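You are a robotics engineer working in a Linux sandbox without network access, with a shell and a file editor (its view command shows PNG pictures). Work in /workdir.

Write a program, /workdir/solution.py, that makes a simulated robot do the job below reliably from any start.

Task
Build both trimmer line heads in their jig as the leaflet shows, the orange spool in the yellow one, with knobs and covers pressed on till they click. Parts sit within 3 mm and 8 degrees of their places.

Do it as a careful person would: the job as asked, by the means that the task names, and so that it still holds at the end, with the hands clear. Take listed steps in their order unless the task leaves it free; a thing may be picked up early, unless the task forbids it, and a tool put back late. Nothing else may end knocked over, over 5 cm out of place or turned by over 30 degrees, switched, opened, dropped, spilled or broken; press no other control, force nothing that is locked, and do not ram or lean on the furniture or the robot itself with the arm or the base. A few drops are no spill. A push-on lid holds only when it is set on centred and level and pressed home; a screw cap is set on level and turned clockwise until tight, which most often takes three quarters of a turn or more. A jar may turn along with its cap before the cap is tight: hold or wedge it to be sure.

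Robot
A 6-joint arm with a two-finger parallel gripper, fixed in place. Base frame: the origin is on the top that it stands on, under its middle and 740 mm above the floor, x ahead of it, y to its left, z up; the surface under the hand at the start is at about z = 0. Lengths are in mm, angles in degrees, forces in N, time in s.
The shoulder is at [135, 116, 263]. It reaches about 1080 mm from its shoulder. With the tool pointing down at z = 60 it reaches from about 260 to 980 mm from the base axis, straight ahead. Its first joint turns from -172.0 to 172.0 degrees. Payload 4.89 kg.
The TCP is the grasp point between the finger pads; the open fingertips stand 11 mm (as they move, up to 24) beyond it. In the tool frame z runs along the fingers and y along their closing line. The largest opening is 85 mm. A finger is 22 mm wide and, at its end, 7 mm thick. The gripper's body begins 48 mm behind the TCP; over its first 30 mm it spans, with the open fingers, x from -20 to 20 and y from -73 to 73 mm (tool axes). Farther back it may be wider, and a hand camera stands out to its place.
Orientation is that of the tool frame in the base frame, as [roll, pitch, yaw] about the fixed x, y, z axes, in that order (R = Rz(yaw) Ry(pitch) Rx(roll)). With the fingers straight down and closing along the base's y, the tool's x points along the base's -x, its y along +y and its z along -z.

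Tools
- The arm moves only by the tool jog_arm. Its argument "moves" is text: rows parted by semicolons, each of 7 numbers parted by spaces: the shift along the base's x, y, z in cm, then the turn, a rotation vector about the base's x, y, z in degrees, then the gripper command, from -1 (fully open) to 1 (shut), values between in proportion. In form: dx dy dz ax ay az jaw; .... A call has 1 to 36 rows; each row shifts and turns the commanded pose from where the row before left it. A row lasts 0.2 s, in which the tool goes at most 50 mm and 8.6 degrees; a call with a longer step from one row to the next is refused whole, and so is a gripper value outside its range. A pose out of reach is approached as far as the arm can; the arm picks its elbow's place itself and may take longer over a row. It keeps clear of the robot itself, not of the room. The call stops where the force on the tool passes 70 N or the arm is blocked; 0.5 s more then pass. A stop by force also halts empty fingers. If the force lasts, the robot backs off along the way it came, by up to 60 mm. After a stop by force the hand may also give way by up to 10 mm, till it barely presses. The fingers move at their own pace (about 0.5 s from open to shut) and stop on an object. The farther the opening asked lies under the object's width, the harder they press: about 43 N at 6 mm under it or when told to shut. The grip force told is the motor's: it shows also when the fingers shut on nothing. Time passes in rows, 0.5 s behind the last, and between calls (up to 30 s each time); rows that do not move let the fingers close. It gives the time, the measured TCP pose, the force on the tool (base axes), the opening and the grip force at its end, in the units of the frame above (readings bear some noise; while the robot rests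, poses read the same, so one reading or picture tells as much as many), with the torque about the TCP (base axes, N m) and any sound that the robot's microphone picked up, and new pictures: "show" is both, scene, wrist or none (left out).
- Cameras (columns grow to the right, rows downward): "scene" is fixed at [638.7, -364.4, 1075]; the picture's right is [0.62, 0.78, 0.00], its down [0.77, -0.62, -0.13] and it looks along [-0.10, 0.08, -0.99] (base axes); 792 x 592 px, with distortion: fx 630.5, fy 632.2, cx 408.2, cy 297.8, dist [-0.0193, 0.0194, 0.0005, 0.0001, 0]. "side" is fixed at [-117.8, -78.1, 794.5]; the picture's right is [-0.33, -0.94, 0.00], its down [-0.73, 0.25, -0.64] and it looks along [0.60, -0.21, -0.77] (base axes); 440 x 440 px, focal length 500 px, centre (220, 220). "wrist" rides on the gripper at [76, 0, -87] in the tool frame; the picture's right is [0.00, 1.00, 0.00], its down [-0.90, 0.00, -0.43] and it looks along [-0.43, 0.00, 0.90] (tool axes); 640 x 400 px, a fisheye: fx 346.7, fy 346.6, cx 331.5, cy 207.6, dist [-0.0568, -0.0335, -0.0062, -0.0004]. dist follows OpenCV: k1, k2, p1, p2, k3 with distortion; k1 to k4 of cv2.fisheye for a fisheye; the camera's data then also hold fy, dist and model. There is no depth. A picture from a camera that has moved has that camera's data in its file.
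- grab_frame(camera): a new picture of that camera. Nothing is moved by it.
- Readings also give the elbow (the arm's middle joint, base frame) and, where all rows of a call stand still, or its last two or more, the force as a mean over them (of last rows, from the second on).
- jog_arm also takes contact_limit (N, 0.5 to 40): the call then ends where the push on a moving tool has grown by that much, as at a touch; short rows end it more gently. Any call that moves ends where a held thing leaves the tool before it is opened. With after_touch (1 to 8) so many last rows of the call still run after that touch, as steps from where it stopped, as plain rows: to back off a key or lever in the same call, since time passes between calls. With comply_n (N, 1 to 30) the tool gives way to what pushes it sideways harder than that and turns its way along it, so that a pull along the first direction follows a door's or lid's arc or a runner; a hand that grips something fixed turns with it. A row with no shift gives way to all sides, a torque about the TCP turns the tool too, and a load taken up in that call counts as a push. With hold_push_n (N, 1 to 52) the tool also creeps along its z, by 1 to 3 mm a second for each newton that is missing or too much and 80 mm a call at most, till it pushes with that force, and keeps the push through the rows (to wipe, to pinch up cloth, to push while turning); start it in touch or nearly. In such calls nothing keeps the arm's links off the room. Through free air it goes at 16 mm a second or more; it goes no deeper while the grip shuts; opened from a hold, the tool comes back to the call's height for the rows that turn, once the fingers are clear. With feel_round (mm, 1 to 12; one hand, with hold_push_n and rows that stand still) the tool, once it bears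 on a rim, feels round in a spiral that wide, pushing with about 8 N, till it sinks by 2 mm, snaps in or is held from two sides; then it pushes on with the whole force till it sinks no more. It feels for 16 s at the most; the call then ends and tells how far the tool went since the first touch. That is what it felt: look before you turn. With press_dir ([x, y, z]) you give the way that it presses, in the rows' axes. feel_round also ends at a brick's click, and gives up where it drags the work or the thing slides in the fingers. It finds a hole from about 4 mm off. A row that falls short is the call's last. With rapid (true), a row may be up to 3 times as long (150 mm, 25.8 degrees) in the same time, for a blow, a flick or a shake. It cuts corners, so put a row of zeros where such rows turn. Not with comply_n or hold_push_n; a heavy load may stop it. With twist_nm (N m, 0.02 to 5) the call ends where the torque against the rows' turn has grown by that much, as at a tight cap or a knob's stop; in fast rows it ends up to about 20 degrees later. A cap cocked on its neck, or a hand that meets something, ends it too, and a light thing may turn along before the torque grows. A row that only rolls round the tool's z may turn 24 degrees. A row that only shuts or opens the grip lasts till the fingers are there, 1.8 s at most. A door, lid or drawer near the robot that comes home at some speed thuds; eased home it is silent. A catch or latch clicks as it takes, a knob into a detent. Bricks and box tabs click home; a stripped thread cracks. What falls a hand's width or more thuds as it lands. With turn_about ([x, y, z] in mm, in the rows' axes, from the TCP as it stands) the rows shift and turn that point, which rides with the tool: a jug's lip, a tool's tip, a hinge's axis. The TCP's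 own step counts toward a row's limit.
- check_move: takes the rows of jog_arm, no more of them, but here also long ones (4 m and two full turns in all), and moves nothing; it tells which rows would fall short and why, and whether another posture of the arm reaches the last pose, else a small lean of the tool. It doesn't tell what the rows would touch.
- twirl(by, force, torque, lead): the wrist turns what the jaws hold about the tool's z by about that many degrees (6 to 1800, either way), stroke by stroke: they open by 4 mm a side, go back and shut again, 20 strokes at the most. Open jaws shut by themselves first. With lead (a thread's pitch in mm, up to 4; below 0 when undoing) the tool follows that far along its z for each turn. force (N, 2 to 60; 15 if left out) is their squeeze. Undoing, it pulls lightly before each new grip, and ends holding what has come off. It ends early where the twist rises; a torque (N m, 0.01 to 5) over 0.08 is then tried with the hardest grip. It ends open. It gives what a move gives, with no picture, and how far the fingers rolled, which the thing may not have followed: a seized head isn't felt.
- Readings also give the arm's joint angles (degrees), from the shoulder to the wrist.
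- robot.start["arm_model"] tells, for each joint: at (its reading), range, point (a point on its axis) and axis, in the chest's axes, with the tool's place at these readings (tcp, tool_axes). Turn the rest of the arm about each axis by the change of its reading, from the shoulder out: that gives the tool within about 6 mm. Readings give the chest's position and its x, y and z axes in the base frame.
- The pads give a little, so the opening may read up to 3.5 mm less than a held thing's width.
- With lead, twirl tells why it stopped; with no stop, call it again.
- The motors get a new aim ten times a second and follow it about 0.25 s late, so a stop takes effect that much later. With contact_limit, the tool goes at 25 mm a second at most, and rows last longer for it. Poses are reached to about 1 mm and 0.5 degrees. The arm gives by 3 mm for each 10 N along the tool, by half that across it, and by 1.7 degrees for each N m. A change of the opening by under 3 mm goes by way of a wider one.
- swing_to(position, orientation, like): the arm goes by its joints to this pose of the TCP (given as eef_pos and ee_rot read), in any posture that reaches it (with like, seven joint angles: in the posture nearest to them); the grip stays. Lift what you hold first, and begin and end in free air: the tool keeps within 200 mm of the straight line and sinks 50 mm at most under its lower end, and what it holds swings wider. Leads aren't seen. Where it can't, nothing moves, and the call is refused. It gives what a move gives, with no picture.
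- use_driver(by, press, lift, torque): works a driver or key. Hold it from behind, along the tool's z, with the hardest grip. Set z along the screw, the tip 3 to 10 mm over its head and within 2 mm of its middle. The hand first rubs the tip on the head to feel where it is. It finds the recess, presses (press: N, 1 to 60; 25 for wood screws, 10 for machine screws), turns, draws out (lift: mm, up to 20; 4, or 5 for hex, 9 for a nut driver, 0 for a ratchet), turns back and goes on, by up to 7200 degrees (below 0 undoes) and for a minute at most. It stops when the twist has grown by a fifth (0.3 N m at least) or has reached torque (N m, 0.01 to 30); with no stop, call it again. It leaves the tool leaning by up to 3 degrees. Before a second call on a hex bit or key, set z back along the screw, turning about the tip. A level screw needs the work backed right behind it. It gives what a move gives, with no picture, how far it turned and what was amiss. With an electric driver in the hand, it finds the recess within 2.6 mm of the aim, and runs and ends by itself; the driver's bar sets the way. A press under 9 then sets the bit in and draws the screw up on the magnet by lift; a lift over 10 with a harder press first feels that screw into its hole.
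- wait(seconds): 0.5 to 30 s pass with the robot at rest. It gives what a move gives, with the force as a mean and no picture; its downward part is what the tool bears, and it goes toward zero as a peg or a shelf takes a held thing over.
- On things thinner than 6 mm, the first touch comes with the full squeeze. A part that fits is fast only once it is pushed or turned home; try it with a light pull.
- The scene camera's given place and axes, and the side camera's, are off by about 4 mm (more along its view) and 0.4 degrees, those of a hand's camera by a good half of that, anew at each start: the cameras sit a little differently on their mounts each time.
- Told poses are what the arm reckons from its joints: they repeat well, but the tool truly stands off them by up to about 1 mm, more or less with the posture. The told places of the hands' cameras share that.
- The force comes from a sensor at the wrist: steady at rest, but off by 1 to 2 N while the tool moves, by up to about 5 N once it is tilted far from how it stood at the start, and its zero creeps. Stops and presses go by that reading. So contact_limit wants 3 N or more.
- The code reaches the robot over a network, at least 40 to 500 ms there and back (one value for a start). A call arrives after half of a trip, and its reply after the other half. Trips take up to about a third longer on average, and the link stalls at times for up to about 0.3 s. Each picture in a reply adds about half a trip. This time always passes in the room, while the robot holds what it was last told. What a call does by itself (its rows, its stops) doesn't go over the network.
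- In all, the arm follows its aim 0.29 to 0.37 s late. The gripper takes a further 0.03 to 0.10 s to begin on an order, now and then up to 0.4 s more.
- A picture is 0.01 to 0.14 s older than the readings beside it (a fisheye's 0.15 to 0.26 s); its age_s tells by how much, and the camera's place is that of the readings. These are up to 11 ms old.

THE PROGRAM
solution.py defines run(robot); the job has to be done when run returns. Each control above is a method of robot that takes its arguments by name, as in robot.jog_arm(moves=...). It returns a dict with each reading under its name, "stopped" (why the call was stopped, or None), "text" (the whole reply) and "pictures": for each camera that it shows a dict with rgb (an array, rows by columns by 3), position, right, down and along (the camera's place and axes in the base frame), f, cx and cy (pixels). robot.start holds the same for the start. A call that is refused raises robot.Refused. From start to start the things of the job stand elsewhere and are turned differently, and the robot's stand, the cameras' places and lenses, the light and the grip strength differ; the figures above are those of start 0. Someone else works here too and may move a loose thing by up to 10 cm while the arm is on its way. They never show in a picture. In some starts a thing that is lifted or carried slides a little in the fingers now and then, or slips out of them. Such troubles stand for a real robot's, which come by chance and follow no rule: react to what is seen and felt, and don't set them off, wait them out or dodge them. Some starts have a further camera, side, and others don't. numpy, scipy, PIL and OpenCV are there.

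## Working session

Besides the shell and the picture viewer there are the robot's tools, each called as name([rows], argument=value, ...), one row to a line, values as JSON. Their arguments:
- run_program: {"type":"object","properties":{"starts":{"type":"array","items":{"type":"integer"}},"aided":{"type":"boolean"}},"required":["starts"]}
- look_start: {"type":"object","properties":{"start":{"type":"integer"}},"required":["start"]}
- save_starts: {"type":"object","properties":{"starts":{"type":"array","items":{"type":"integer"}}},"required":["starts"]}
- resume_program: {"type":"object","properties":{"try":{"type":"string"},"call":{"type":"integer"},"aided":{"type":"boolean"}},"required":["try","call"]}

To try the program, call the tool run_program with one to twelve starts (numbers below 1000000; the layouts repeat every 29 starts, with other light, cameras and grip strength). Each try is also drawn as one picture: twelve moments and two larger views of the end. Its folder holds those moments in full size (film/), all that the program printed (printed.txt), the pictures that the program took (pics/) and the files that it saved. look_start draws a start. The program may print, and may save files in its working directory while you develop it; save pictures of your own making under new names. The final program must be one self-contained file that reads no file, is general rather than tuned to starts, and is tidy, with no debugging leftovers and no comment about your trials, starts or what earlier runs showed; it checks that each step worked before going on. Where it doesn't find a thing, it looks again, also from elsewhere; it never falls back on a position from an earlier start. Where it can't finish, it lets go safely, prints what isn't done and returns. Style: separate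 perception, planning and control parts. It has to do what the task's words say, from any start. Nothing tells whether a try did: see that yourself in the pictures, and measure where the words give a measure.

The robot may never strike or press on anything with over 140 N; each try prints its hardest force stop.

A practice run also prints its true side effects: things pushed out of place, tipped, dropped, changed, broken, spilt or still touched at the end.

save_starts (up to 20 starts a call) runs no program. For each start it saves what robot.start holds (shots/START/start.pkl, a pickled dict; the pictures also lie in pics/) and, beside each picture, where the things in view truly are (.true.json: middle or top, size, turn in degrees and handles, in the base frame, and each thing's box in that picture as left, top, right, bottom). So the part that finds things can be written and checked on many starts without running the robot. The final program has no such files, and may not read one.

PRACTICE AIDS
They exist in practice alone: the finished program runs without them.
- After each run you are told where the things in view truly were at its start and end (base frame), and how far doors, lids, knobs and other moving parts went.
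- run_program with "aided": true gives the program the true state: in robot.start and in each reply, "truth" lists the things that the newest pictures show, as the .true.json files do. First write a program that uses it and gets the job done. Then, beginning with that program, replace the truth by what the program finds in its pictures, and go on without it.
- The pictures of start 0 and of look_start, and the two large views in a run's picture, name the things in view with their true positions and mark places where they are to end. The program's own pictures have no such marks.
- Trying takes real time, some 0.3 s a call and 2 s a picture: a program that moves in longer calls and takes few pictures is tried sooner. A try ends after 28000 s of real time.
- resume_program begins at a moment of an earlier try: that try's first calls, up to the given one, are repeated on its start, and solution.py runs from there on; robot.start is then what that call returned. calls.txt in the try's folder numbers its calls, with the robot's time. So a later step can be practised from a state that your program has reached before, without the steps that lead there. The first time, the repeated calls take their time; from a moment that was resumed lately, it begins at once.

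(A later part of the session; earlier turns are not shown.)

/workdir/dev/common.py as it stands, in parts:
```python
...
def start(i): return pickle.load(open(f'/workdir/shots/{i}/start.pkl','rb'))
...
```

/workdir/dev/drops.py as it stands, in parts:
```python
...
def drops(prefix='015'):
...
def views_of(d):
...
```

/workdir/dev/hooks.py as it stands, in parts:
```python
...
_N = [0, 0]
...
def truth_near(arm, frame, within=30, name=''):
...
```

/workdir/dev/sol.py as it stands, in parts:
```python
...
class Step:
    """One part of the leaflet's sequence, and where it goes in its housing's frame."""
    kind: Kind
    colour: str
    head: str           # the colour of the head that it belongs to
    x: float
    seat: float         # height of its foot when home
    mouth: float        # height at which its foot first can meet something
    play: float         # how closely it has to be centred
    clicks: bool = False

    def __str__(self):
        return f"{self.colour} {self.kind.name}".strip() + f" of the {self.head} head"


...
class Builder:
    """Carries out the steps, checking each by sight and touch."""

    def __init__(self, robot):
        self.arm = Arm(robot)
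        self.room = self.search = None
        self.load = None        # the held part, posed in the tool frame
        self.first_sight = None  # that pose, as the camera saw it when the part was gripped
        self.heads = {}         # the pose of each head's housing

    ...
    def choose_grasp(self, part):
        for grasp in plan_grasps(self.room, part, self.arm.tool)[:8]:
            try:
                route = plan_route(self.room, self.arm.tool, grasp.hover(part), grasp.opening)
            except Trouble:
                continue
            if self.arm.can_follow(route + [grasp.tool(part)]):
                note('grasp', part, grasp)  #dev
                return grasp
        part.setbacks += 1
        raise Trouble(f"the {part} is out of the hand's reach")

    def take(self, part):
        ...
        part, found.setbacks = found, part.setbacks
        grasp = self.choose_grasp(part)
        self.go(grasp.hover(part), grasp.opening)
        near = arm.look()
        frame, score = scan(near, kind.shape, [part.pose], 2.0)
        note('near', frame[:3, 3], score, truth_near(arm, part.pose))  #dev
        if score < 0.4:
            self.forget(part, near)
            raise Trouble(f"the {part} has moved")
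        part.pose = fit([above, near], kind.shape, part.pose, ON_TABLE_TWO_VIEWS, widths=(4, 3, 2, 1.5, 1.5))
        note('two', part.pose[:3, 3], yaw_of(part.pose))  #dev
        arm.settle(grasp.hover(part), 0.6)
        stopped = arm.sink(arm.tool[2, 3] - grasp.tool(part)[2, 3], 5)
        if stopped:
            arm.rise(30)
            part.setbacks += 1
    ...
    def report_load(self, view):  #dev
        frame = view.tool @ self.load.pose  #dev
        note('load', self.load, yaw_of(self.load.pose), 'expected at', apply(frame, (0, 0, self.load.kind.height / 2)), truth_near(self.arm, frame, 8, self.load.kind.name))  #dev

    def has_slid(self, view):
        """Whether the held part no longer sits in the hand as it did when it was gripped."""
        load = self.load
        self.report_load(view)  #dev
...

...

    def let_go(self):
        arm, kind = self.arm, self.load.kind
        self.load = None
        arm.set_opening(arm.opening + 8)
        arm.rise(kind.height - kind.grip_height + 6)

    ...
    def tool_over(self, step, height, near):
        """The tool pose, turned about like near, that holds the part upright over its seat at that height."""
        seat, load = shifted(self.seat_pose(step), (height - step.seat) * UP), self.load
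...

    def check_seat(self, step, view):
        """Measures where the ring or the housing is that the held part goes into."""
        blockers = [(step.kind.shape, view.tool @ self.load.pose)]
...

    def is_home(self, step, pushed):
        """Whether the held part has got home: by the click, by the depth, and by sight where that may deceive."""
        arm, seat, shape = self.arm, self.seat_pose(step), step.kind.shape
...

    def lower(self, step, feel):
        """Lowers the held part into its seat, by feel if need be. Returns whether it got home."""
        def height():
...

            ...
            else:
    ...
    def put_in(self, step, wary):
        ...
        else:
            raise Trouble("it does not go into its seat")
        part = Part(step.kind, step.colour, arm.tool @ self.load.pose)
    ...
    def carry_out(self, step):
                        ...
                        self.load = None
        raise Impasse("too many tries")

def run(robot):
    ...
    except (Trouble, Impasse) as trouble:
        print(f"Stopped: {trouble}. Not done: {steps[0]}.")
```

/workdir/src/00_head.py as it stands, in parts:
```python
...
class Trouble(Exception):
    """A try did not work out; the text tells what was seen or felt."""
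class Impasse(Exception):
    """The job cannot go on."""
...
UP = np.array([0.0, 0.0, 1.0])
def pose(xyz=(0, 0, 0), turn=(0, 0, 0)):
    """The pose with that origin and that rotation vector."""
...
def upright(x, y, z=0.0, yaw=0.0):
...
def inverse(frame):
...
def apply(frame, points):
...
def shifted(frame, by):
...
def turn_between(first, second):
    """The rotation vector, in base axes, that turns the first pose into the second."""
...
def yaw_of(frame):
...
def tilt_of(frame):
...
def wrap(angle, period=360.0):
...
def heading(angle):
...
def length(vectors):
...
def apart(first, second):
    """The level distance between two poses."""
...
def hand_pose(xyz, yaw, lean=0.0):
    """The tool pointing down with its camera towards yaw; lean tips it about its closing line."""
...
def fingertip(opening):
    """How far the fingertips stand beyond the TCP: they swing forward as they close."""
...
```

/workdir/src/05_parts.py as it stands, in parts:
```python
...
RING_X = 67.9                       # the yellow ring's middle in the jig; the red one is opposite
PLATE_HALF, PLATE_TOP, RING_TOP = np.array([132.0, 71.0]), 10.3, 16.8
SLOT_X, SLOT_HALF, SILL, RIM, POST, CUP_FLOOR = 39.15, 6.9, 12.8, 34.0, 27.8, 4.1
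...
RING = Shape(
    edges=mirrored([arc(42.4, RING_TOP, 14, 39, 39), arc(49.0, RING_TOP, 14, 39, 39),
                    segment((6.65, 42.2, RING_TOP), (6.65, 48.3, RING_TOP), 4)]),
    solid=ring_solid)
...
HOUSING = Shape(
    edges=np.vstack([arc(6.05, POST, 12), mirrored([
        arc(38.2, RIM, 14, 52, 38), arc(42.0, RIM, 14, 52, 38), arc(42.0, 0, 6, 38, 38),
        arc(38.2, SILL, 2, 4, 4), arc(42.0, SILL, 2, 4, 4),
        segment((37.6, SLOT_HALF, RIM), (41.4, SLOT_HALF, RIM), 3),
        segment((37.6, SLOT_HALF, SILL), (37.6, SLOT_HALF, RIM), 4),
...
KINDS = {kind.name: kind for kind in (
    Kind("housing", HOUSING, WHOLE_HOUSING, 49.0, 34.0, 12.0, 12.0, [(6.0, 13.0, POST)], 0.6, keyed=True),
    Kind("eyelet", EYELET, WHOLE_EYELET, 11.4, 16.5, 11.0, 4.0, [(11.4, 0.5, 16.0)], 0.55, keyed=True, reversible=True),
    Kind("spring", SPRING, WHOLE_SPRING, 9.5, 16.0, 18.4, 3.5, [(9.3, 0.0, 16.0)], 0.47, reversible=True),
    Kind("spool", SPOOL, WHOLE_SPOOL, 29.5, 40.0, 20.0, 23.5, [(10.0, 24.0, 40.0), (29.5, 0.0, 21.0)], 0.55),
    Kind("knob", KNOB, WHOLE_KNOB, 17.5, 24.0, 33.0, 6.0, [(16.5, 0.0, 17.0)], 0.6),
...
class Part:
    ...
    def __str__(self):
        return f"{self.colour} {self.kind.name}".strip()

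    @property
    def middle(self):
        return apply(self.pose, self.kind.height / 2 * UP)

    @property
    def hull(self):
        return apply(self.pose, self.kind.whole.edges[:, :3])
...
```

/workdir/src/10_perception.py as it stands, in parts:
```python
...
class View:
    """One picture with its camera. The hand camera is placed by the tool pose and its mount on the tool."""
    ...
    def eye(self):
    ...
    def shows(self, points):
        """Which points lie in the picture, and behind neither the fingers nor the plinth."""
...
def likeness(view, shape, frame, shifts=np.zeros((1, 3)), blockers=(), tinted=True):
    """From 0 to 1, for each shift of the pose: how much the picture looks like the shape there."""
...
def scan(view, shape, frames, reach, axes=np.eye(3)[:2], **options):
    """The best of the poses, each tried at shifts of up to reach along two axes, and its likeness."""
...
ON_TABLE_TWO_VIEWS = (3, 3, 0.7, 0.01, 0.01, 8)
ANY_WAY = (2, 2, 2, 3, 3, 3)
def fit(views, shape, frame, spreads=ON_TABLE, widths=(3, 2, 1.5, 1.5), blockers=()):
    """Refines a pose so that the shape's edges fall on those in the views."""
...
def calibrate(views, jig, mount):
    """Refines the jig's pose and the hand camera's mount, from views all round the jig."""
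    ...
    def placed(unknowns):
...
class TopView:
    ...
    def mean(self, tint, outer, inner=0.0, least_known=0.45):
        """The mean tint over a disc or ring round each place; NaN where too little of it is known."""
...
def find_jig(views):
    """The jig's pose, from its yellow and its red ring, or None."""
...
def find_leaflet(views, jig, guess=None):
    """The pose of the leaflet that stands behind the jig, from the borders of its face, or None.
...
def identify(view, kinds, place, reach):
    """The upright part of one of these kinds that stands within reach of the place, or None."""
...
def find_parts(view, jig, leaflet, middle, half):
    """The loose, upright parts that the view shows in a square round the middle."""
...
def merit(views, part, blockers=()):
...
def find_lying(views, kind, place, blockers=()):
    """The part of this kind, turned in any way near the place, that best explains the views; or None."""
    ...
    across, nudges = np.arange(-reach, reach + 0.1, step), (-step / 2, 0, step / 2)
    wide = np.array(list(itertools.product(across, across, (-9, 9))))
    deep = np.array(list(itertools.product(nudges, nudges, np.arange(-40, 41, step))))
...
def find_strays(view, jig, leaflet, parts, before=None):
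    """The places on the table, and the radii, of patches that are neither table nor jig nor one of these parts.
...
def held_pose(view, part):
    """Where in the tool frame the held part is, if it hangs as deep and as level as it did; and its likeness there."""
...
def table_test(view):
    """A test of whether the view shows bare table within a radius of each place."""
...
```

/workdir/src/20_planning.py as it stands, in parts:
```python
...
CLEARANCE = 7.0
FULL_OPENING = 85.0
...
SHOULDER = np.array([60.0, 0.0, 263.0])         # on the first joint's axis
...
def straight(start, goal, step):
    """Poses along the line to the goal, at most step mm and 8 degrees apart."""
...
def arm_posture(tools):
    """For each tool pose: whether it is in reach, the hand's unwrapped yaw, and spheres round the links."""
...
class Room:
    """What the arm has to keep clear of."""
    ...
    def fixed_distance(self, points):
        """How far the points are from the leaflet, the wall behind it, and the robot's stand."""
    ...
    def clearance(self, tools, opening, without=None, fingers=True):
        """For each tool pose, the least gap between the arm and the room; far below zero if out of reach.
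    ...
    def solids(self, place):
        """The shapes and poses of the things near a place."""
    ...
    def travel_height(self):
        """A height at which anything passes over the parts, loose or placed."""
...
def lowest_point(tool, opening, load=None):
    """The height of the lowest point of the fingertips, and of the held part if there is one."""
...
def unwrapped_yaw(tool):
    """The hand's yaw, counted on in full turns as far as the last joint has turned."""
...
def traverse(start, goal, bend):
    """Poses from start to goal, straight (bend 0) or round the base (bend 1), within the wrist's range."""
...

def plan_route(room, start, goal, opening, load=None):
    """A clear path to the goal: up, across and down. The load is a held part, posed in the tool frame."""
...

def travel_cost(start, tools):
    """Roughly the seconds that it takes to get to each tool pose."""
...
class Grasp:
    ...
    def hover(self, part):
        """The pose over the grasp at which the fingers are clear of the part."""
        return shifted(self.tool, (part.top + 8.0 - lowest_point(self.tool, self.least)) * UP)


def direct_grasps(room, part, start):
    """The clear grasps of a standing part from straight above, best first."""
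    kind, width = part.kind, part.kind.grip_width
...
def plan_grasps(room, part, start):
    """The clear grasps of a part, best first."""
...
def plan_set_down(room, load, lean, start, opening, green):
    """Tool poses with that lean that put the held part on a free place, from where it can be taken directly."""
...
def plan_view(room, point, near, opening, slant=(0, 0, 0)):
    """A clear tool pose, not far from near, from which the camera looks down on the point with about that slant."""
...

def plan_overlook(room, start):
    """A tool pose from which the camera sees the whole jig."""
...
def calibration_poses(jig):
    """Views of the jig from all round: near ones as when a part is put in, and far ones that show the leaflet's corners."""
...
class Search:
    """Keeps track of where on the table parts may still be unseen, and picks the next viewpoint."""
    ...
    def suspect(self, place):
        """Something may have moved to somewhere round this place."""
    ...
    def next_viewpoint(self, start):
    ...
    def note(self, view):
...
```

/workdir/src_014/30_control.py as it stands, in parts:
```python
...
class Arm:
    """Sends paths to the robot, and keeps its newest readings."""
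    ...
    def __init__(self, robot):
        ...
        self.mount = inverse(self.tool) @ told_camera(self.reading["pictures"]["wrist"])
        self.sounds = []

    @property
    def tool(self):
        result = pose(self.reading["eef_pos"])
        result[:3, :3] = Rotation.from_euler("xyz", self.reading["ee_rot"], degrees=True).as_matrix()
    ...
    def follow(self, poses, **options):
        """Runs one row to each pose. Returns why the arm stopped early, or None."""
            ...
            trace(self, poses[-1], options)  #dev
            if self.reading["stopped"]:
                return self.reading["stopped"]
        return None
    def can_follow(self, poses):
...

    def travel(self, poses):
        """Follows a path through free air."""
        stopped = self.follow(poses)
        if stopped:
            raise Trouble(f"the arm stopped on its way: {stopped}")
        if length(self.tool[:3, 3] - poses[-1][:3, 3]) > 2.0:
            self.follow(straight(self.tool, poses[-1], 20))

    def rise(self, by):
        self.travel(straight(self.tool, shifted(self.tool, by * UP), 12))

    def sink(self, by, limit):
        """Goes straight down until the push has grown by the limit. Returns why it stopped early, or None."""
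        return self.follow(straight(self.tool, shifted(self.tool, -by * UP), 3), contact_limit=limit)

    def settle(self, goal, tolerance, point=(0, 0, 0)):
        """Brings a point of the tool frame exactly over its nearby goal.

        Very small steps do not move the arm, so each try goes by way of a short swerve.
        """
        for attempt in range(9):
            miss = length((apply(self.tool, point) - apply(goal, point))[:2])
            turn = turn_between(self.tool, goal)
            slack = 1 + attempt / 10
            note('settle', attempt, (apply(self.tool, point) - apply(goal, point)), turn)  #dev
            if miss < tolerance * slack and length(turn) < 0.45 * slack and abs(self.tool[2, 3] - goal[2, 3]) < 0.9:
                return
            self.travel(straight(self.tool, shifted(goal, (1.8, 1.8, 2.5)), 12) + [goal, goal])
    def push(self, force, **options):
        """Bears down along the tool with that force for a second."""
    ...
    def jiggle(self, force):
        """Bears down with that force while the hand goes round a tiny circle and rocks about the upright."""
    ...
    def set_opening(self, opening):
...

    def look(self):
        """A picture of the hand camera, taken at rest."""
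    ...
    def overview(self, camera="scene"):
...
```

```bash
cd /workdir && python3 - <<'E'
p='src/10_perception.py'; s=open(p).read()
s=s.replace('itertools.product(across, across, (-9, 9))','itertools.product(across, across, (-14, 0, 14))')
open(p,'w').write(s)

p='src/20_planning.py'; s=open(p).read()
i=s.index('def plan_route('); j=s.index('def travel_cost(')
s=s[:i]+'''def plan_route(room, start, goal, openings, load=None):
    """A path to the goal that is clear at each of the openings: up, across and down."""
    def raised(tool, height):
        return shifted(tool, max(0.0, height - lowest_point(tool, min(openings), load)) * UP)

    def gap(poses):
        gaps = [room.clearance(poses, opening).min() for opening in set(openings)]
        if load:
            gaps.append(room.fixed_distance(np.array([apply(tool, load.hull[::4]) for tool in poses])).min())
        return min(gaps)

    least = min(CLEARANCE, gap([raised(tool, room.travel_height()) for tool in (start, goal)]) - 1)
    for extra in (0, 30, 70, 130, 200, 270):
        height = room.travel_height() + extra
        first, last = raised(start, height), raised(goal, height)
        vias = [raised(hand_pose(apply(room.jig, (x, 60, 0)), yaw), height)
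                for x in (0, -170, 170) for yaw in (yaw_of(goal), yaw_of(start), yaw_of(room.jig) + 90)]
        ways = itertools.chain((traverse(first, last, bend) for bend in (0, 1)),
                               (traverse(first, via, 1) + traverse(via, last, 1) for via in vias))
        for way in ways:
            if gap(way) > least:
                rising = straight(start, first, 30) if first[2, 3] > start[2, 3] + 0.5 else []
                sinking = straight(last, goal, 30) if last[2, 3] > goal[2, 3] + 0.5 else []
                return rising + way + sinking
    raise Trouble("there is no clear way for the arm")


'''+s[j:]
open(p,'w').write(s)

p='src/30_control.py'; s=open(p).read()
s=s.replace('''        self.sounds = []

''','''        self.sounds = []
        self.load = None        # the held part, posed in the tool frame
        self.load_width = 0.0

''',1)
s=s.replace('''    @property
    def force(self):
        return np.array(self.reading.get("mean force", self.reading["force"]))
''','''    @property
    def has_lost_load(self):
        return self.load is not None and self.opening < self.load_width - 3.0
''')
s=s.replace('''            if self.reading["stopped"]:
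                return''','''            if self.has_lost_load:
                raise Trouble(f"the {self.load} has slipped out")
            if self.reading["stopped"]:
                return''')
i=s.index('    def travel(self'); j=s.index('    def rise(')
s=s[:i]+'''    def travel(self, poses):
        """Follows a path through free air."""
        stopped = self.follow(poses)
        if not stopped and length(self.tool[:3, 3] - poses[-1][:3, 3]) > 2.0:
            stopped = self.follow(straight(self.tool, poses[-1], 20))
        if stopped:
            raise Trouble(f"the arm stopped on its way: {stopped}")

    def go(self, room, goal, opening=None):
        """Travels round what is in the room; the opening changes only once the fingers are above it all."""
        if opening is None:
            opening = self.opening
        elif abs(opening - self.opening) > 2:
            too_low = room.travel_height() - lowest_point(self.tool, min(opening, self.opening))
            if too_low > 1:
                self.rise(too_low)
            self.jaw = 1 - 2 * opening / FULL_OPENING
        self.travel(plan_route(room, self.tool, goal, (self.opening, opening), self.load))

    def can_go(self, room, goal, opening, further):
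        """Whether there is a way to the goal, and on from there to a further pose."""
        try:
            return self.can_follow(plan_route(room, self.tool, goal, (opening,), self.load) + [further])
        except Trouble:
            return False

'''+s[j:]
s=s.replace('''    def look(self):''','''    def let_go(self):
        self.load = None
        self.set_opening(self.load_width + 8)

    def look(self):''')
open(p,'w').write(s)
E
cat > src/35_scout.py <<'E'
# ======================================================================================
# The job
# ======================================================================================

def lookalikes(kind):
    return [other for other in KINDS.values() if abs(other.radius - kind.radius) < 4]


class Scout:
    """Takes the hand camera about, and keeps track of where the parts are."""

    def __init__(self, arm):
        self.arm = arm
        self.room = self.find_furniture()
        views = self.get_bearings()
        self.search = Search(self.room)
        self.overlook = None        # a view of the jig as it was before the present step
        self.dropped = set()        # kinds of which a part may lie in any way
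        self.hunt = []              # the looks that are still to be taken for a part that got lost
        self.strays = []            # places where something unknown lies
        self.examined = []
        for view in views:
            if view.tool[2, 3] > 100:
                self.take_stock(view)

    def look_from(self, tool, opening=FULL_OPENING):
        self.arm.go(self.room, tool, opening)
        return self.arm.look()

    def look_at(self, point, slant, near=None, opening=FULL_OPENING):
        return self.look_from(plan_view(self.room, point, self.arm.tool if near is None else near, opening, slant), opening)

    def look_at_jig(self):
        self.overlook = self.look_from(plan_overlook(self.room, self.arm.tool))

    def find_furniture(self):
        """Finds the jig and the leaflet, looking from other places if need be."""
        arm = self.arm
        views = [View(picture, arm.tool if name == "wrist" else None, arm.opening)
                 for name, picture in arm.reading["pictures"].items()]
        for bearing in (-35, 0, -70, 35, None):
            jig = find_jig(views[-3:])
            leaflet = None if jig is None else find_leaflet(views, jig)
            if leaflet is not None:
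                return Room(jig, leaflet)
            if bearing is not None:
                arm.rise(max(1.0, 420 - arm.tool[2, 3]))
                arm.travel(traverse(arm.tool, hand_pose(SHOULDER + 430 * heading(bearing) + 160 * UP, bearing + 180), 1))
                views += [arm.look(), arm.overview()]
        raise Impasse("the jig and its leaflet were not found")

    def get_bearings(self):
        """Measures the jig, the leaflet and the hand camera's mount from views all round the jig, and returns these."""
        arm, room = self.arm, self.room
        tools = [hand_pose(apply(room.jig, (0, 0, 170) - 30 * heading(yaw)), yaw_of(room.jig) + yaw) for yaw in range(0, 360, 45)]
        tools = np.array(tools)[room.clearance(tools, FULL_OPENING) > CLEARANCE]
        for tool in tools[np.argsort(travel_cost(arm.tool, tools))]:
            views = [self.look_from(tool)]
            jig = find_jig(views)
            if jig is not None:
                break
        else:
            raise Impasse("the hand camera did not find the jig")
        room.jig = jig
        tools = sorted((tool for tool in calibration_poses(jig) if room.clearance([tool], FULL_OPENING)[0] > CLEARANCE), key=unwrapped_yaw)
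        if unwrapped_yaw(arm.tool) > np.mean([unwrapped_yaw(tool) for tool in tools]):
            tools.reverse()
        views += [self.look_from(tool) for tool in tools]
        room.jig, arm.mount = calibrate(views, jig, arm.mount)
        room.leaflet = find_leaflet(views, room.jig, room.leaflet)
        note('jig', room.jig[:3, 3], yaw_of(room.jig), 'mount', arm.mount[:3, 3], 'leaflet', (inverse(room.jig) @ room.leaflet)[:3, 3], yaw_of(room.leaflet))  #dev
        _pickle.dump((room.jig, room.leaflet, arm.mount), open('room.pkl', 'wb'))  #dev
        return views

    # ---- Parts that stand on the table

    def take_stock(self, view):
        """Lists the standing parts that the view shows, unless they were seen better before."""
        room = self.room
        for part in find_parts(view, room.jig, room.leaflet, view.eye, 1.2 * view.eye[2]):
            if part.kind not in self.dropped and all(part.grain < 1.2 * old.grain for old in self.rivals(part)):
                self.enter(part)
        self.search.note(view)

    def rivals(self, part):
        return [old for old in self.room.loose if length((old.middle - part.middle)[:2]) < 0.8 * max(old.radius, part.radius) + 4]

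    def enter(self, part):
        """Lists a loose part in the stead of those that were seen at its place."""
        rivals = self.rivals(part)
        part.setbacks = max([0] + [old.setbacks for old in rivals])
        self.room.loose = [old for old in self.room.loose if old not in rivals] + [part]
        note('  stock', part, part.middle, part.astray, part.score, part.grain, truth_near(self.arm, part.pose))  #dev

    def forget(self, part, view):
        """The part is not where it was thought to be."""
        self.room.loose.remove(part)
        self.search.suspect(part.middle)
        self.examined.clear()
        self.take_stock(view)

    def confirm(self, part, grasp):
        """Looks at a standing part from above, or aslant if it glares. Returns the part as seen, and the view."""
        for slant in (0.0, 0.42):
            view = self.look_at(part.pose[:3, 3], slant * heading(yaw_of(grasp.tool) + 90), grasp.tool, grasp.opening)
            found = identify(view, lookalikes(part.kind), part.middle, 12)
            note('above', found, found and (found.pose[:3, 3], yaw_of(found.pose), found.score), truth_near(self.arm, part.pose))  #dev
            if found and (found.kind, found.colour) == (part.kind, part.colour):
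                self.take_stock(view)
                self.enter(found)
                return found, view
            if table_test(view)(part.pose[None, :3, 3], part.kind.radius)[0]:
                break
        self.forget(part, view)
        raise Trouble(f"the {part} is not where it was seen")

    # ---- Parts that are unknown or lost

    def miss(self, kind, *places):
        """A part of this kind has fallen or toppled near these places."""
        self.dropped.update(lookalikes(kind))
        for place in places:
            self.search.suspect(place)
        self.hunt, self.strays, self.examined = ["jig"] + 8 * ["table"], [], []

    def note_strays(self, view, kind, before=None):
        """Lists the unknown things in view that have about the size of this kind."""
        room = self.room
        for place, radius in find_strays(view, room.jig, room.leaflet, room.loose + room.placed, before):
            on_jig = (abs(apply(inverse(room.jig), place)[:2]) < PLATE_HALF + 15).all()
            place = place + (view.eye - place) * (kind.height / 2 + (12 + 0.25 * kind.radius if on_jig else 3)) / view.eye[2]
            known = any(length((part.middle - place)[:2]) < 0.6 * part.radius for part in room.loose)
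            tired = sum(length(old - place) < 15 for old in self.examined) > 1
            note('  stray', place, radius, known, tired)  #dev
            if 0.4 * kind.radius < radius < 1.6 * kind.radius + 12 and room.fixed_distance(place) > 0 and not known and not tired:
                self.strays.append(place)

    def examine(self, place, kind, colour):
        """Looks at a place from three sides, and lists what is there: the wanted part, or any that stands."""
        yaw = yaw_of(self.arm.tool)
        views = [self.look_at(place, 0.42 * heading(yaw + side)) for side in (90, 0, -90)]
        self.examined.append(place)
        blockers = self.room.solids(place)
        keep('examine', views, place, kind.name, self.room)  #dev
        lying = find_lying(views, kind, place, blockers)
        standing = [identify(view, KINDS.values(), view.eye + (place - view.eye) * (view.eye[2] - 12) / (view.eye - place)[2], 14) for view in views]
        standing = max(filter(None, standing), key=lambda part: merit(views, part, blockers), default=None)
        note('standing', standing, standing and merit(views, standing, blockers) / kind.radius)  #dev
        if standing and lying and merit(views, lying, blockers) > merit(views, standing, blockers):
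            if standing.kind is not kind or lying.tilt > 5 or abs(lying.middle[2] - standing.middle[2]) > 3:
                standing = None
        if lying:
            lying.colour = colour
        part = standing or lying
        note('FOUND', part, part and (part.astray, part.middle.round(1), round(part.tilt)), truth_near(self.arm, pose(place), 30))  #dev
        if part:
            self.enter(part)
            if (part.kind, part.colour) == (kind, colour):
                self.hunt, self.strays = [], []

    def locate(self, kind, colour, goal):
        """A loose part of that kind and colour; the jig and the table are searched until one is known."""
        room = self.room
        for _ in range(45):
            parts = [part for part in room.loose if (part.kind, part.colour) == (kind, colour) and part.setbacks < 4]
            if parts and not self.hunt:
                return min(parts, key=lambda part: apart(part.pose, goal) - 600 * part.score + 500 * part.setbacks - 2000 * part.astray)
            if self.strays:
                self.examine(self.strays.pop(0), kind, colour)
            elif self.hunt and self.hunt.pop(0) == "jig":
                self.note_strays(self.look_from(self.overlook.tool), kind, self.overlook)
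            else:
                view = self.look_from(self.search.next_viewpoint(self.arm.tool))
                self.take_stock(view)
                self.note_strays(view, kind)
        raise Impasse(f"the {kind.name} was not found")


E
cat > src/40_job.py <<'E'
@dataclass(eq=False)
class Step:
    """One part of the leaflet's sequence, and where it goes in its housing's frame."""
    kind: Kind
    colour: str
    head: str           # the colour of the head that it belongs to
    x: float
    seat: float         # height of its foot when home
    mouth: float        # height at which its foot first can meet something
    play: float         # how closely it has to be centred
    clicks: bool = False

    def __str__(self):
        return f"{self.colour} {self.kind.name}".strip() + f" of the {self.head} head"


def leaflet_steps():
    heads, spools = ("yellow", "red"), ("orange", "green")
    return ([Step(KINDS["housing"], head, head, 0, 0.0, RING_TOP - PLATE_TOP, 0.25) for head in heads]
            + [Step(KINDS["eyelet"], "", head, x, SILL, RIM, 0.3) for head in heads for x in (SLOT_X, -SLOT_X)]
            + [Step(KINDS["spring"], "", head, 0, CUP_FLOOR, POST, 0.45) for head in heads]
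            + [Step(KINDS["spool"], colour, head, 0, 7.7, POST, 0.4) for head, colour in zip(heads, spools)]
            + [Step(KINDS["knob"], "", head, 0, 33.4, 47.7, 0.35, clicks=True) for head in heads]
            + [Step(KINDS["cover"], head, head, 0, 29.5, 57.7, 0.4, clicks=True) for head in heads])


class Builder:
    """Carries out the steps, checking each by sight and touch."""

    def __init__(self, arm):
        self.arm = arm
        self.scout = Scout(arm)
        self.room = self.scout.room
        self.heads = {colour: self.room.jig @ upright(x, 0, PLATE_TOP) for colour, x in (("yellow", RING_X), ("red", -RING_X))}
        self.grasp = None           # how the held part was taken
        self.first_sight = None     # its pose in the hand, as the camera saw it then
        self.failed = []            # the tool poses of grasps that did not work

    # ---- Taking a part

    def choose_grasp(self, part):
        arm = self.arm
        fresh = (grasp for grasp in plan_grasps(self.room, part, arm.tool) if not any(grasp.is_like(tool) for tool in self.failed))
        unreachable = []
        for grasp in fresh:
            if not any(grasp.is_like(tool) for tool in unreachable):
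                if arm.can_go(self.room, grasp.hover(part), grasp.opening, grasp.tool):
                    note('grasp', part, 'direct' if grasp.direct else (grasp.tool[:3, 3], round(yaw_of(grasp.tool)), round(np.degrees(np.arcsin(grasp.tool[2, 0]))), grasp.release_lean, grasp.rights_it, round(grasp.opening, 1), round(grasp.most - 3, 1)))  #dev
                    return grasp
                unreachable.append(grasp.tool)
        part.setbacks += 1
        self.failed.clear()
        raise Trouble(f"the {part} is out of the hand's reach")

    def approach(self, part):
        """Brings the fingers over the part; one that stands is measured on the way. Returns it and its grasp."""
        grasp = self.choose_grasp(part)
        if part.astray:
            self.arm.go(self.room, grasp.hover(part), grasp.opening)
            return part, grasp
        part, above = self.scout.confirm(part, grasp)
        grasp = self.choose_grasp(part)
        near = self.scout.look_from(grasp.hover(part), grasp.opening)
        note('near', scan(near, part.kind.shape, [part.pose], 2.0)[1], truth_near(self.arm, part.pose))  #dev
        if scan(near, part.kind.shape, [part.pose], 2.0)[1] < 0.4:
            self.scout.forget(part, near)
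            raise Trouble(f"the {part} has moved")
        measured = fit([above, near], part.kind.shape, part.pose, ON_TABLE_TWO_VIEWS, widths=(4, 3, 2, 1.5, 1.5))
        grasp.tool, part.pose = measured @ inverse(part.pose) @ grasp.tool, measured
        note('two', part.pose[:3, 3], yaw_of(part.pose))  #dev
        return part, grasp

    def take(self, part):
        """Grips the part and lifts it."""
        arm = self.arm
        part, grasp = self.approach(part)
        arm.settle(grasp.hover(part), 0.6)
        blocked = arm.sink(arm.tool[2, 3] - grasp.tool[2, 3], 5)
        if not blocked:
            arm.set_opening(0)
        self.room.loose.remove(part)
        if blocked or not grasp.least < arm.opening < grasp.most:
            arm.set_opening(grasp.opening)
            arm.rise(40)
            self.failed.append(grasp.tool)
            self.scout.miss(part.kind, part.middle)
            raise Trouble(f"the fingers did not get hold of the {part}")
        self.grasp, arm.load_width = grasp, arm.opening
        arm.load = Part(part.kind, part.colour, inverse(arm.tool) @ part.pose)
        if grasp.direct:
            self.measure_load()
        arm.rise(12)

    def measure_load(self):
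        """Finds how a part that was taken from straight above sits between the fingers."""
        load = self.arm.load
        load.pose[1, 3] = 0.0
        view = self.arm.look()
        self.first_sight, _ = held_pose(view, load)
        note('held', load.pose[:3, 3], '->', self.first_sight[:3, 3], yaw_of(self.first_sight))  #dev
        if load.kind.name in ("eyelet", "spring"):      # little of them shows between the fingers
            load.pose[0, 3] += np.clip(self.first_sight[0, 3] - load.pose[0, 3], -0.6, 0.6) / 2
        else:
            load.pose = self.first_sight
        if load.kind.name == "eyelet":                  # the pads square it up
            load.pose = load.pose @ pose(turn=(0, 0, wrap(yaw_of(load.pose), 90)))
        self.report_load(view)  #dev

    def report_load(self, view):  #dev
        load = self.arm.load; frame = view.tool @ load.pose  #dev
        note('load', load, yaw_of(load.pose), 'expected at', apply(frame, (0, 0, load.kind.height / 2)), truth_near(self.arm, frame, 8, load.kind.name))  #dev
  #dev
    def has_slid(self, view):
        """Whether the held part no longer sits in the hand as it did when it was gripped."""
        self.report_load(view)  #dev
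        found, score = held_pose(view, self.arm.load)
        slide, turn = length(found[:3, 3] - self.first_sight[:3, 3]), length(turn_between(self.first_sight, found))
        note('flat', found[:3, 3] - self.first_sight[:3, 3], turn, score)  #dev
        return slide > 1.0 or turn > 1.0 or score < 0.3

    def set_down(self):
        """Puts the held part on a free place of the table, upright if the grasp allows it."""
        arm, room, load = self.arm, self.room, self.arm.load
        tools = plan_set_down(room, load, self.grasp.release_lean, arm.tool, arm.opening, table_test(arm.overview()))
        tool = next((tool for tool in tools if arm.can_go(room, shifted(tool, 15 * UP), arm.opening, tool)), None)
        if tool is None:
            raise Trouble(f"there is no free place for the {load}")
        arm.go(room, shifted(tool, 15 * UP))
        arm.sink(min(27, lowest_point(arm.tool, arm.opening) - 1.2), 4)
        place, yaw = apply(arm.tool, load.middle), yaw_of(arm.tool @ load.pose)
        arm.let_go()
        arm.rise(load.kind.height)
        note('SETDOWN', place, truth_near(arm, pose(place), 40, load.kind.name))  #dev
        if self.grasp.rights_it:
            room.loose.append(Part(load.kind, load.colour, upright(*place[:2], yaw=yaw), 1.0, 0.5))
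        else:
            self.scout.miss(load.kind, place)

    # ---- Putting a part in

    def seat_pose(self, step):
        return self.heads[step.head] @ upright(step.x, 0, step.seat)

    def tool_over(self, step, height, near):
        """The tool pose, turned about like near, that holds the part upright over its seat at that height."""
        seat, load = shifted(self.seat_pose(step), (height - step.seat) * UP), self.arm.load
        turn = yaw_of(near @ load.pose) - yaw_of(seat)
        turn -= wrap(turn, 180) if step.kind.keyed else 0
        return seat @ pose(turn=(0, 0, turn)) @ inverse(load.pose)

    def check_seat(self, step, view):
        """Measures where the ring or the housing is that the held part goes into."""
        blockers = [(step.kind.shape, view.tool @ self.arm.load.pose)]
        blockers += [(part.kind.shape, part.pose) for part in self.room.placed if part.kind.name != "housing"]
        head = self.heads[step.head]
        shape, frame = (RING, shifted(head, -PLATE_TOP * UP)) if step.kind.name == "housing" else (HOUSING, head)
        found = fit([view], shape, frame, (0.4, 0.4, 0.01, 0.01, 0.01, 0.5), blockers=blockers)
        note('target', found[:3, 3] - frame[:3, 3], yaw_of(inverse(frame) @ found), likeness(view, shape, found, blockers=blockers, tinted=False)[0])  #dev
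        self.heads[step.head] = found @ inverse(frame) @ head

    def is_home(self, step, pushed):
        """Whether the held part has got home: by the click, by the depth, and by sight where that may deceive."""
        arm, seat, shape = self.arm, self.seat_pose(step), step.kind.shape
        frame = arm.tool @ arm.load.pose
        note('INSERT', step, 'short', frame[2, 3] - seat[2, 3], 'off', frame[:2, 3] - seat[:2, 3], arm.sounds, truth_near(arm, seat, 8, step.kind.name))  #dev
        if step.clicks:
            return "snap" in arm.sounds
        if step.kind.name == "housing":             # it may wedge askew
            frame = fit([arm.look()], shape, frame, ANY_WAY, widths=(6, 4, 3, 2, 1.5, 1.5))
            note('   seen', frame[2, 3] - seat[2, 3], tilt_of(frame))  #dev
            return frame[2, 3] - seat[2, 3] < 0.6 and tilt_of(frame) < 1.0
        if pushed:                                  # it may have slid up in the fingers
            frame = fit([arm.look()], shape, frame, (0.03, 0.03, 4, 0.01, 0.01, 0.01), widths=(6, 4, 3, 2, 1.5))
            note('   seen', frame[2, 3] - seat[2, 3])  #dev
        return frame[2, 3] - seat[2, 3] < 1.2

    def lower(self, step, feel):
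        """Lowers the held part into its seat, by feel if need be. Returns whether it got home."""
        def height():
            return (arm.tool @ arm.load.pose)[2, 3] - self.heads[step.head][2, 3]

        arm = self.arm
        arm.sounds.clear()
        arm.sink(height() - step.seat + 2, 7)
        for pushes in range(3):
            if self.is_home(step, pushes > 0):
                return True
            if step.clicks and pushes != 1:
                arm.push(11)
            elif feel and pushes == 0 and height() > step.mouth - 2.5:
                arm.push(9, feel_round=2.5)
            else:
                arm.jiggle(7)
        return self.is_home(step, True)

    def put_in(self, step, wary):
        """Carries the held part to its seat, lets go of it there and returns its pose.

        If wary, a part that has slid in the fingers is not put in.
        """
        arm, room, kind = self.arm, self.room, step.kind
        seat = self.seat_pose(step)
        yaws = np.array([0, 180]) + (yaw_of(arm.tool) - yaw_of(arm.tool @ arm.load.pose)) * kind.keyed
        tools = np.array([self.tool_over(step, step.mouth + 10, hand_pose(seat[:3, 3], yaw_of(seat) + yaw)) for yaw in yaws])
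        arm.go(room, tools[np.argmin(travel_cost(arm.tool, tools) + 100 * ~arm_posture(tools)[0])])
        for attempt in range(3):
            view = arm.look()
            if self.has_slid(view) and wary:
                raise Trouble(f"the {arm.load} does not sit in the fingers as it did")
            self.check_seat(step, view)
            arm.settle(self.tool_over(step, step.mouth + 3, arm.tool), step.play, arm.load.pose[:3, 3])
            if self.lower(step, feel=attempt > 0):
                break
            arm.travel(straight(arm.tool, self.tool_over(step, step.mouth + 8, arm.tool), 8))
        else:
            raise Trouble("it does not go into its seat")
        seat = self.seat_pose(step)
        turn = wrap(yaw_of(arm.tool @ arm.load.pose) - yaw_of(seat), 180) * kind.keyed
        arm.let_go()
        arm.rise(kind.height - kind.grip_height + 6)
        view, blockers = arm.look(), [(other.kind.shape, other.pose) for other in room.placed]
        found = fit([view], kind.shape, seat @ pose(turn=(0, 0, turn)), blockers=blockers)
        note('PLACED', step, (inverse(seat) @ found)[:3, 3], yaw_of(inverse(seat) @ found), likeness(view, kind.shape, found, blockers=blockers, tinted=False), arm.sounds, truth_near(arm, seat, 8, kind.name))  #dev
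        if not step.clicks and (apart(found, seat) > 2.5 or likeness(view, kind.shape, found, blockers=blockers, tinted=False)[0] < 0.33):
            self.scout.miss(kind, seat[:3, 3])
            raise Trouble("it is not to be seen in its seat")
        return found

    def has_fallen_home(self, step, part):
        """Whether a part that was lost lies in its seat just as if it had been put there."""
        miss = part.middle - apply(self.seat_pose(step), step.kind.height / 2 * UP)
        height, tilt = (0.8, 1.2) if step.kind.name == "housing" else (2.0, 6.0)
        return not step.clicks and length(miss[:2]) < 2.0 and miss[2] < height and part.tilt < tilt

    # ---- A whole step

    def try_step(self, step, wary):
        """One try at getting a part into its seat. Returns its pose there, or None if it first has to be set down."""
        if self.arm.load:
            self.set_down()
        if self.scout.overlook is None:
            self.scout.look_at_jig()
            note('overlook', [round(likeness(self.scout.overlook, p.kind.shape, p.pose, blockers=[(o.kind.shape, o.pose) for o in self.room.placed if o is not p], tinted=False)[0].item(), 2) for p in self.room.placed])  #dev
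        part = self.scout.locate(step.kind, step.colour, self.seat_pose(step))
        if self.has_fallen_home(step, part):
            note('HOME already')  #dev
            self.room.loose.remove(part)
            return self.seat_pose(step)
        self.take(part)
        return self.put_in(step, wary) if self.grasp.direct else None

    def carry_out(self, step):
        arm = self.arm
        for attempt in range(16):
            note('=====', step)  #dev
            try:
                frame = self.try_step(step, wary=attempt % 3 != 2)
            except Trouble as trouble:
                note('TROUBLE', trouble)  #dev
                if arm.has_lost_load:
                    self.scout.miss(step.kind, *np.linspace(self.grasp.tool[:3, 3], arm.tool[:3, 3], 4))
                    arm.let_go()
                continue
            if frame is not None:
                self.room.placed.append(Part(step.kind, step.colour, frame))
                self.heads[step.head] = frame if step.kind.name == "housing" else self.heads[step.head]
                self.scout.overlook, self.scout.strays = None, []
                return
        raise Impasse("too many tries")


def run(robot):
    arm, steps = Arm(robot), leaflet_steps()
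    try:
        builder = Builder(arm)
        while steps:
            builder.carry_out(steps[0])
            steps.pop(0)
        builder.scout.look_at_jig()
    except (Trouble, Impasse) as trouble:
        print(f"Stopped: {trouble}. Not done: {steps[0]}.")
E
python3 - <<'E'
p='/workdir/src/05_parts.py'; s=open(p).read()
s=s.replace('''    @property
    def top(self):''','''    @property
    def tilt(self):
        return abs(wrap(tilt_of(self.pose), 180)) if self.kind.reversible else tilt_of(self.pose)

    @property
    def top(self):''')
open(p,'w').write(s)
p='/workdir/src/20_planning.py'; s=open(p).read()
s=s.replace('''        return shifted(self.tool, (part.top + 8.0 - lowest_point(self.tool, self.least)) * UP)
''','''        return shifted(self.tool, (part.top + 8.0 - lowest_point(self.tool, self.least)) * UP)

    def is_like(self, tool):
        return length(self.tool[:3, 3] - tool[:3, 3]) < 15 and length(turn_between(self.tool, tool)) < 10
''')
open(p,'w').write(s)
p='/workdir/dev/hooks.py'; s=open(p).read()
s+='''def keep(tag, views, *rest):
    with open('kept.pkl', 'ab') as f: _pickle.dump((tag, _N[1], len(views), [(r.jig, r.leaflet, [[(p.kind.name, p.colour, p.pose, p.astray) for p in ps] for ps in (r.loose, r.placed)]) if isinstance(r, Room) else r for r in rest]), f)
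'''
open(p,'w').write(s)
E
cat > dev/t15.py <<'E'
# general grasp planner on the drop data
from drops import *
import time, multiprocessing as mp, sol
sol.note=lambda *a: None
cv2.setNumThreads(1)
def one(d):
    V=views_of(d); jig,leaf,_=room(d['run']); t=d['t']; c=np.array(t['centre'],float)
    V=[v for v in V if v.shows(c[None]+[[0,0,0],[15,15,0],[-15,-15,0]]).all()][-3:]
    kind=KINDS[d['name'].split()[-1]]
    R=Room(jig,leaf); R.placed=[Part(KINDS['housing'],'',jig@upright(x,0,PLATE_TOP)) for x in (RING_X,-RING_X)]
    fn='/tmp/ly_%s_%d.pkl'%(d['run'],d['pics'][0])
    if os.path.exists(fn): f=pickle.load(open(fn,'rb'))
    else:
        p=find_lying(V,kind,c+[3,-3,5],R.solids(c)); f=p and p.pose; pickle.dump(f,open(fn,'wb'))
    if f is None: return '%s:%d %s NOT FOUND'%(d['run'][9:],d['pics'][0],d['name'])
    p=Part(kind,'',f,astray=True); R.loose=[p]
    t0=time.time(); g=next(plan_grasps(R,p,V[-1].tool),None); dt=time.time()-t0
    line='%s:%d %-13s tilt %3.0f/%3d err %.1f '%(d['run'][9:],d['pics'][0],d['name'],p.tilt,t['tilt'],length(p.middle-c))
    if g is None: return line+'NO GRASP %.0fs'%dt
    load=Part(kind,'',inverse(g.tool)@f)
    sd=next(plan_set_down(R,load,g.release_lean,g.tool,g.most-3,lambda pl,r:np.ones(len(pl),bool)),None)
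    fin=sd is not None and Part(kind,'',sd@load.pose)
    return line+'lean %3.0f->%3.0f rights %d w %.1f open %.1f mid %s | %s %.0fs'%(np.degrees(np.arcsin(g.tool[2,0])),g.release_lean,g.rights_it,g.most-3,g.opening,(load.middle-[0,0,fingertip(g.most-3)]).round(1),fin and 'end tilt %.0f fall %.1f'%(fin.tilt,fin.hull[:,2].min()),dt)
if __name__=='__main__':
    D=[d for d in drops() if (d['t']['tilt']>1 or d['t']['foot_top_z'][0]>2)]
    with mp.Pool(2) as P: print('\n'.join(P.map(one,D,1)))
E
cd dev && export OMP_NUM_THREADS=1 OPENBLAS_NUM_THREADS=1 && time python3 t15.py
```

```text
0:45 spring        tilt  82/ 90 err 0.5 lean -22-> 51 rights 1 w 18.6 open 31.6 mid [-0.  0. -3.] | end tilt 9 fall 1.6 1s
0:59 spring        tilt   3/180 err 1.2 lean   0->  0 rights 1 w 18.6 open 31.6 mid [ 0. -0. -6.] | end tilt 3 fall 0.0 1s
0:80 knob          tilt 102/103 err 1.8 lean -33-> 51 rights 1 w 33.0 open 46.0 mid [ 7.3 -0.  -2.8] | end tilt 18 fall 0.0 1s
0:86 orange spool  tilt 179/180 err 1.2 lean -33-> 51 rights 0 w 59.3 open 72.3 mid [5.2 0.1 1.9] | end tilt 96 fall 0.0 2s
0:93 green spool   tilt  20/ 21 err 1.2 lean   0->-22 rights 1 w 20.0 open 33.0 mid [ 6.2 -0.   5.2] | end tilt 2 fall -0.0 2s
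0:99 yellow cover  tilt  37/ 37 err 0.6 lean   0->-33 rights 1 w 47.4 open 60.4 mid [8.3 0.  0.1] | end tilt 4 fall -0.0 1s
1:39 spring        tilt  82/ 90 err 1.6 lean -22-> 51 rights 1 w 18.5 open 31.5 mid [-4. -0. -3.] | end tilt 9 fall -0.0 1s
1:67 knob          tilt 104/104 err 1.2 lean -33-> 51 rights 0 w 33.0 open 46.0 mid [ 7.3  0.  -4.1] | end tilt 20 fall 0.0 1s
1:74 knob          tilt 105/104 err 1.1 lean -33-> 51 rights 0 w 33.0 open 46.0 mid [ 7.3  0.  -4.1] | end tilt 21 fall 0.0 1s
1:81 orange spool  tilt 140/139 err 1.7 lean -33-> 51 rights 0 w 59.0 open 72.0 mid [11.1 -0.  -0.2] | end tilt 56 fall 0.0 2s
1:90 red cover     tilt  33/ 33 err 0.3 lean   0->-33 rights 1 w 47.4 open 60.4 mid [ 8.1 -0.   0.2] | end tilt 0 fall 0.0 1s
2:73 knob          tilt  30/ 29 err 1.4 lean  26->  0 rights 1 w 33.0 open 46.0 mid [-0.2 -0.  -9.5] | end tilt 4 fall 0.0 1s
2:80 orange spool  tilt 141/139 err 2.1 lean -33-> 51 rights 0 w 59.0 open 72.0 mid [11.   0.  -0.1] | end tilt 57 fall 0.0 2s
4:34 eyelet        tilt   2/  0 err 0.8 lean   0->  0 rights 1 w 11.5 open 24.5 mid [ 6.  0. -6.] | end tilt 2 fall 0.0 1s
4:41 spring        tilt  88/ 90 err 0.8 NO GRASP 3s
4:48 eyelet        tilt  89/ 90 err 0.7 lean   0-> 51 rights 0 w 19.5 open 32.5 mid [-0. -0.  2.] | end tilt 38 fall 0.0 1s
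4:55 spring        tilt   0/  0 err 4.0 lean -22->-22 rights 1 w 18.6 open 26.6 mid [-6. -0.  0.] | end tilt 0 fall -0.0 2s
4:62 eyelet        tilt   1/180 err 0.2 lean   0->  0 rights 1 w 11.2 open 24.2 mid [-0.  0. -6.] | end tilt 1 fall 0.0 1s
4:69 knob          tilt 175/180 err 3.3 lean -33-> 51 rights 0 w 33.8 open 46.8 mid [ 2.1  0.2 -3.2] | end tilt 91 fall -0.0 1s
4:87 yellow cover  tilt  32/ 32 err 1.1 lean -33->  0 rights 1 w 47.4 open 60.4 mid [ 0.1  0.  -0.7] | end tilt 1 fall 0.0 1s
6:27 eyelet        tilt   2/  0 err 0.8 lean   0->  0 rights 1 w 19.8 open 32.8 mid [ 0. -0. -6.] | end tilt 2 fall -0.0 1s
6:34 eyelet        tilt   2/  0 err 0.9 lean   0->  0 rights 1 w 11.1 open 19.1 mid [-6.  0. -0.] | end tilt 2 fall 0.0 1s
6:47 eyelet        tilt   2/  0 err 0.7 lean   0->  0 rights 1 w 19.7 open 32.7 mid [ 0. -0. -6.] | end tilt 2 fall -0.0 1s
6:62 eyelet        tilt  89/ 90 err 0.5 lean -33-> 51 rights 1 w 19.5 open 32.5 mid [2. 0. 0.] | end tilt 5 fall 2.1 1s
6:75 knob          tilt 175/180 err 2.1 lean -33-> 51 rights 0 w 33.7 open 46.7 mid [ 2.1  0.2 -3.2] | end tilt 92 fall 0.0 1s
6:82 orange spool  tilt   0/  0 err 1.2 lean   0->  0 rights 1 w 20.0 open 33.0 mid [-0.  0.  6.] | end tilt 0 fall -0.0 2s
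7:47 spring        tilt  89/ 90 err 0.6 NO GRASP 2s
7:54 eyelet        tilt  89/ 90 err 0.9 NO GRASP 3s
7:89 orange spool  tilt 140/139 err 1.7 lean -33-> 51 rights 0 w 59.0 open 72.0 mid [11.1  0.  -0.1] | end tilt 56 fall -0.0 1s
7:97 yellow cover  tilt  34/ 33 err 0.8 lean -33->  0 rights 1 w 47.4 open 60.4 mid [-0.   0.  -0.7] | end tilt 1 fall 0.0 1s
7:103 red cover     tilt  32/ 32 err 1.0 lean -33->  0 rights 1 w 47.4 open 60.4 mid [ 0.1  0.  -0.7] | end tilt 1 fall -0.0 1s/workdir/dev/sol.py:1108: RuntimeWarning: invalid value encountered in arccos
  costs = travel_cost(start, rough) + 0.25 * np.degrees(np.arccos(-rough[:, 2, 2]))
/workdir/dev/sol.py:1108: RuntimeWarning: invalid value encountered in arccos
  costs = travel_cost(start, rough) + 0.25 * np.degrees(np.arccos(-rough[:, 2, 2]))

real	2m54.527s
user	5m33.737s
sys	0m5.054s
```

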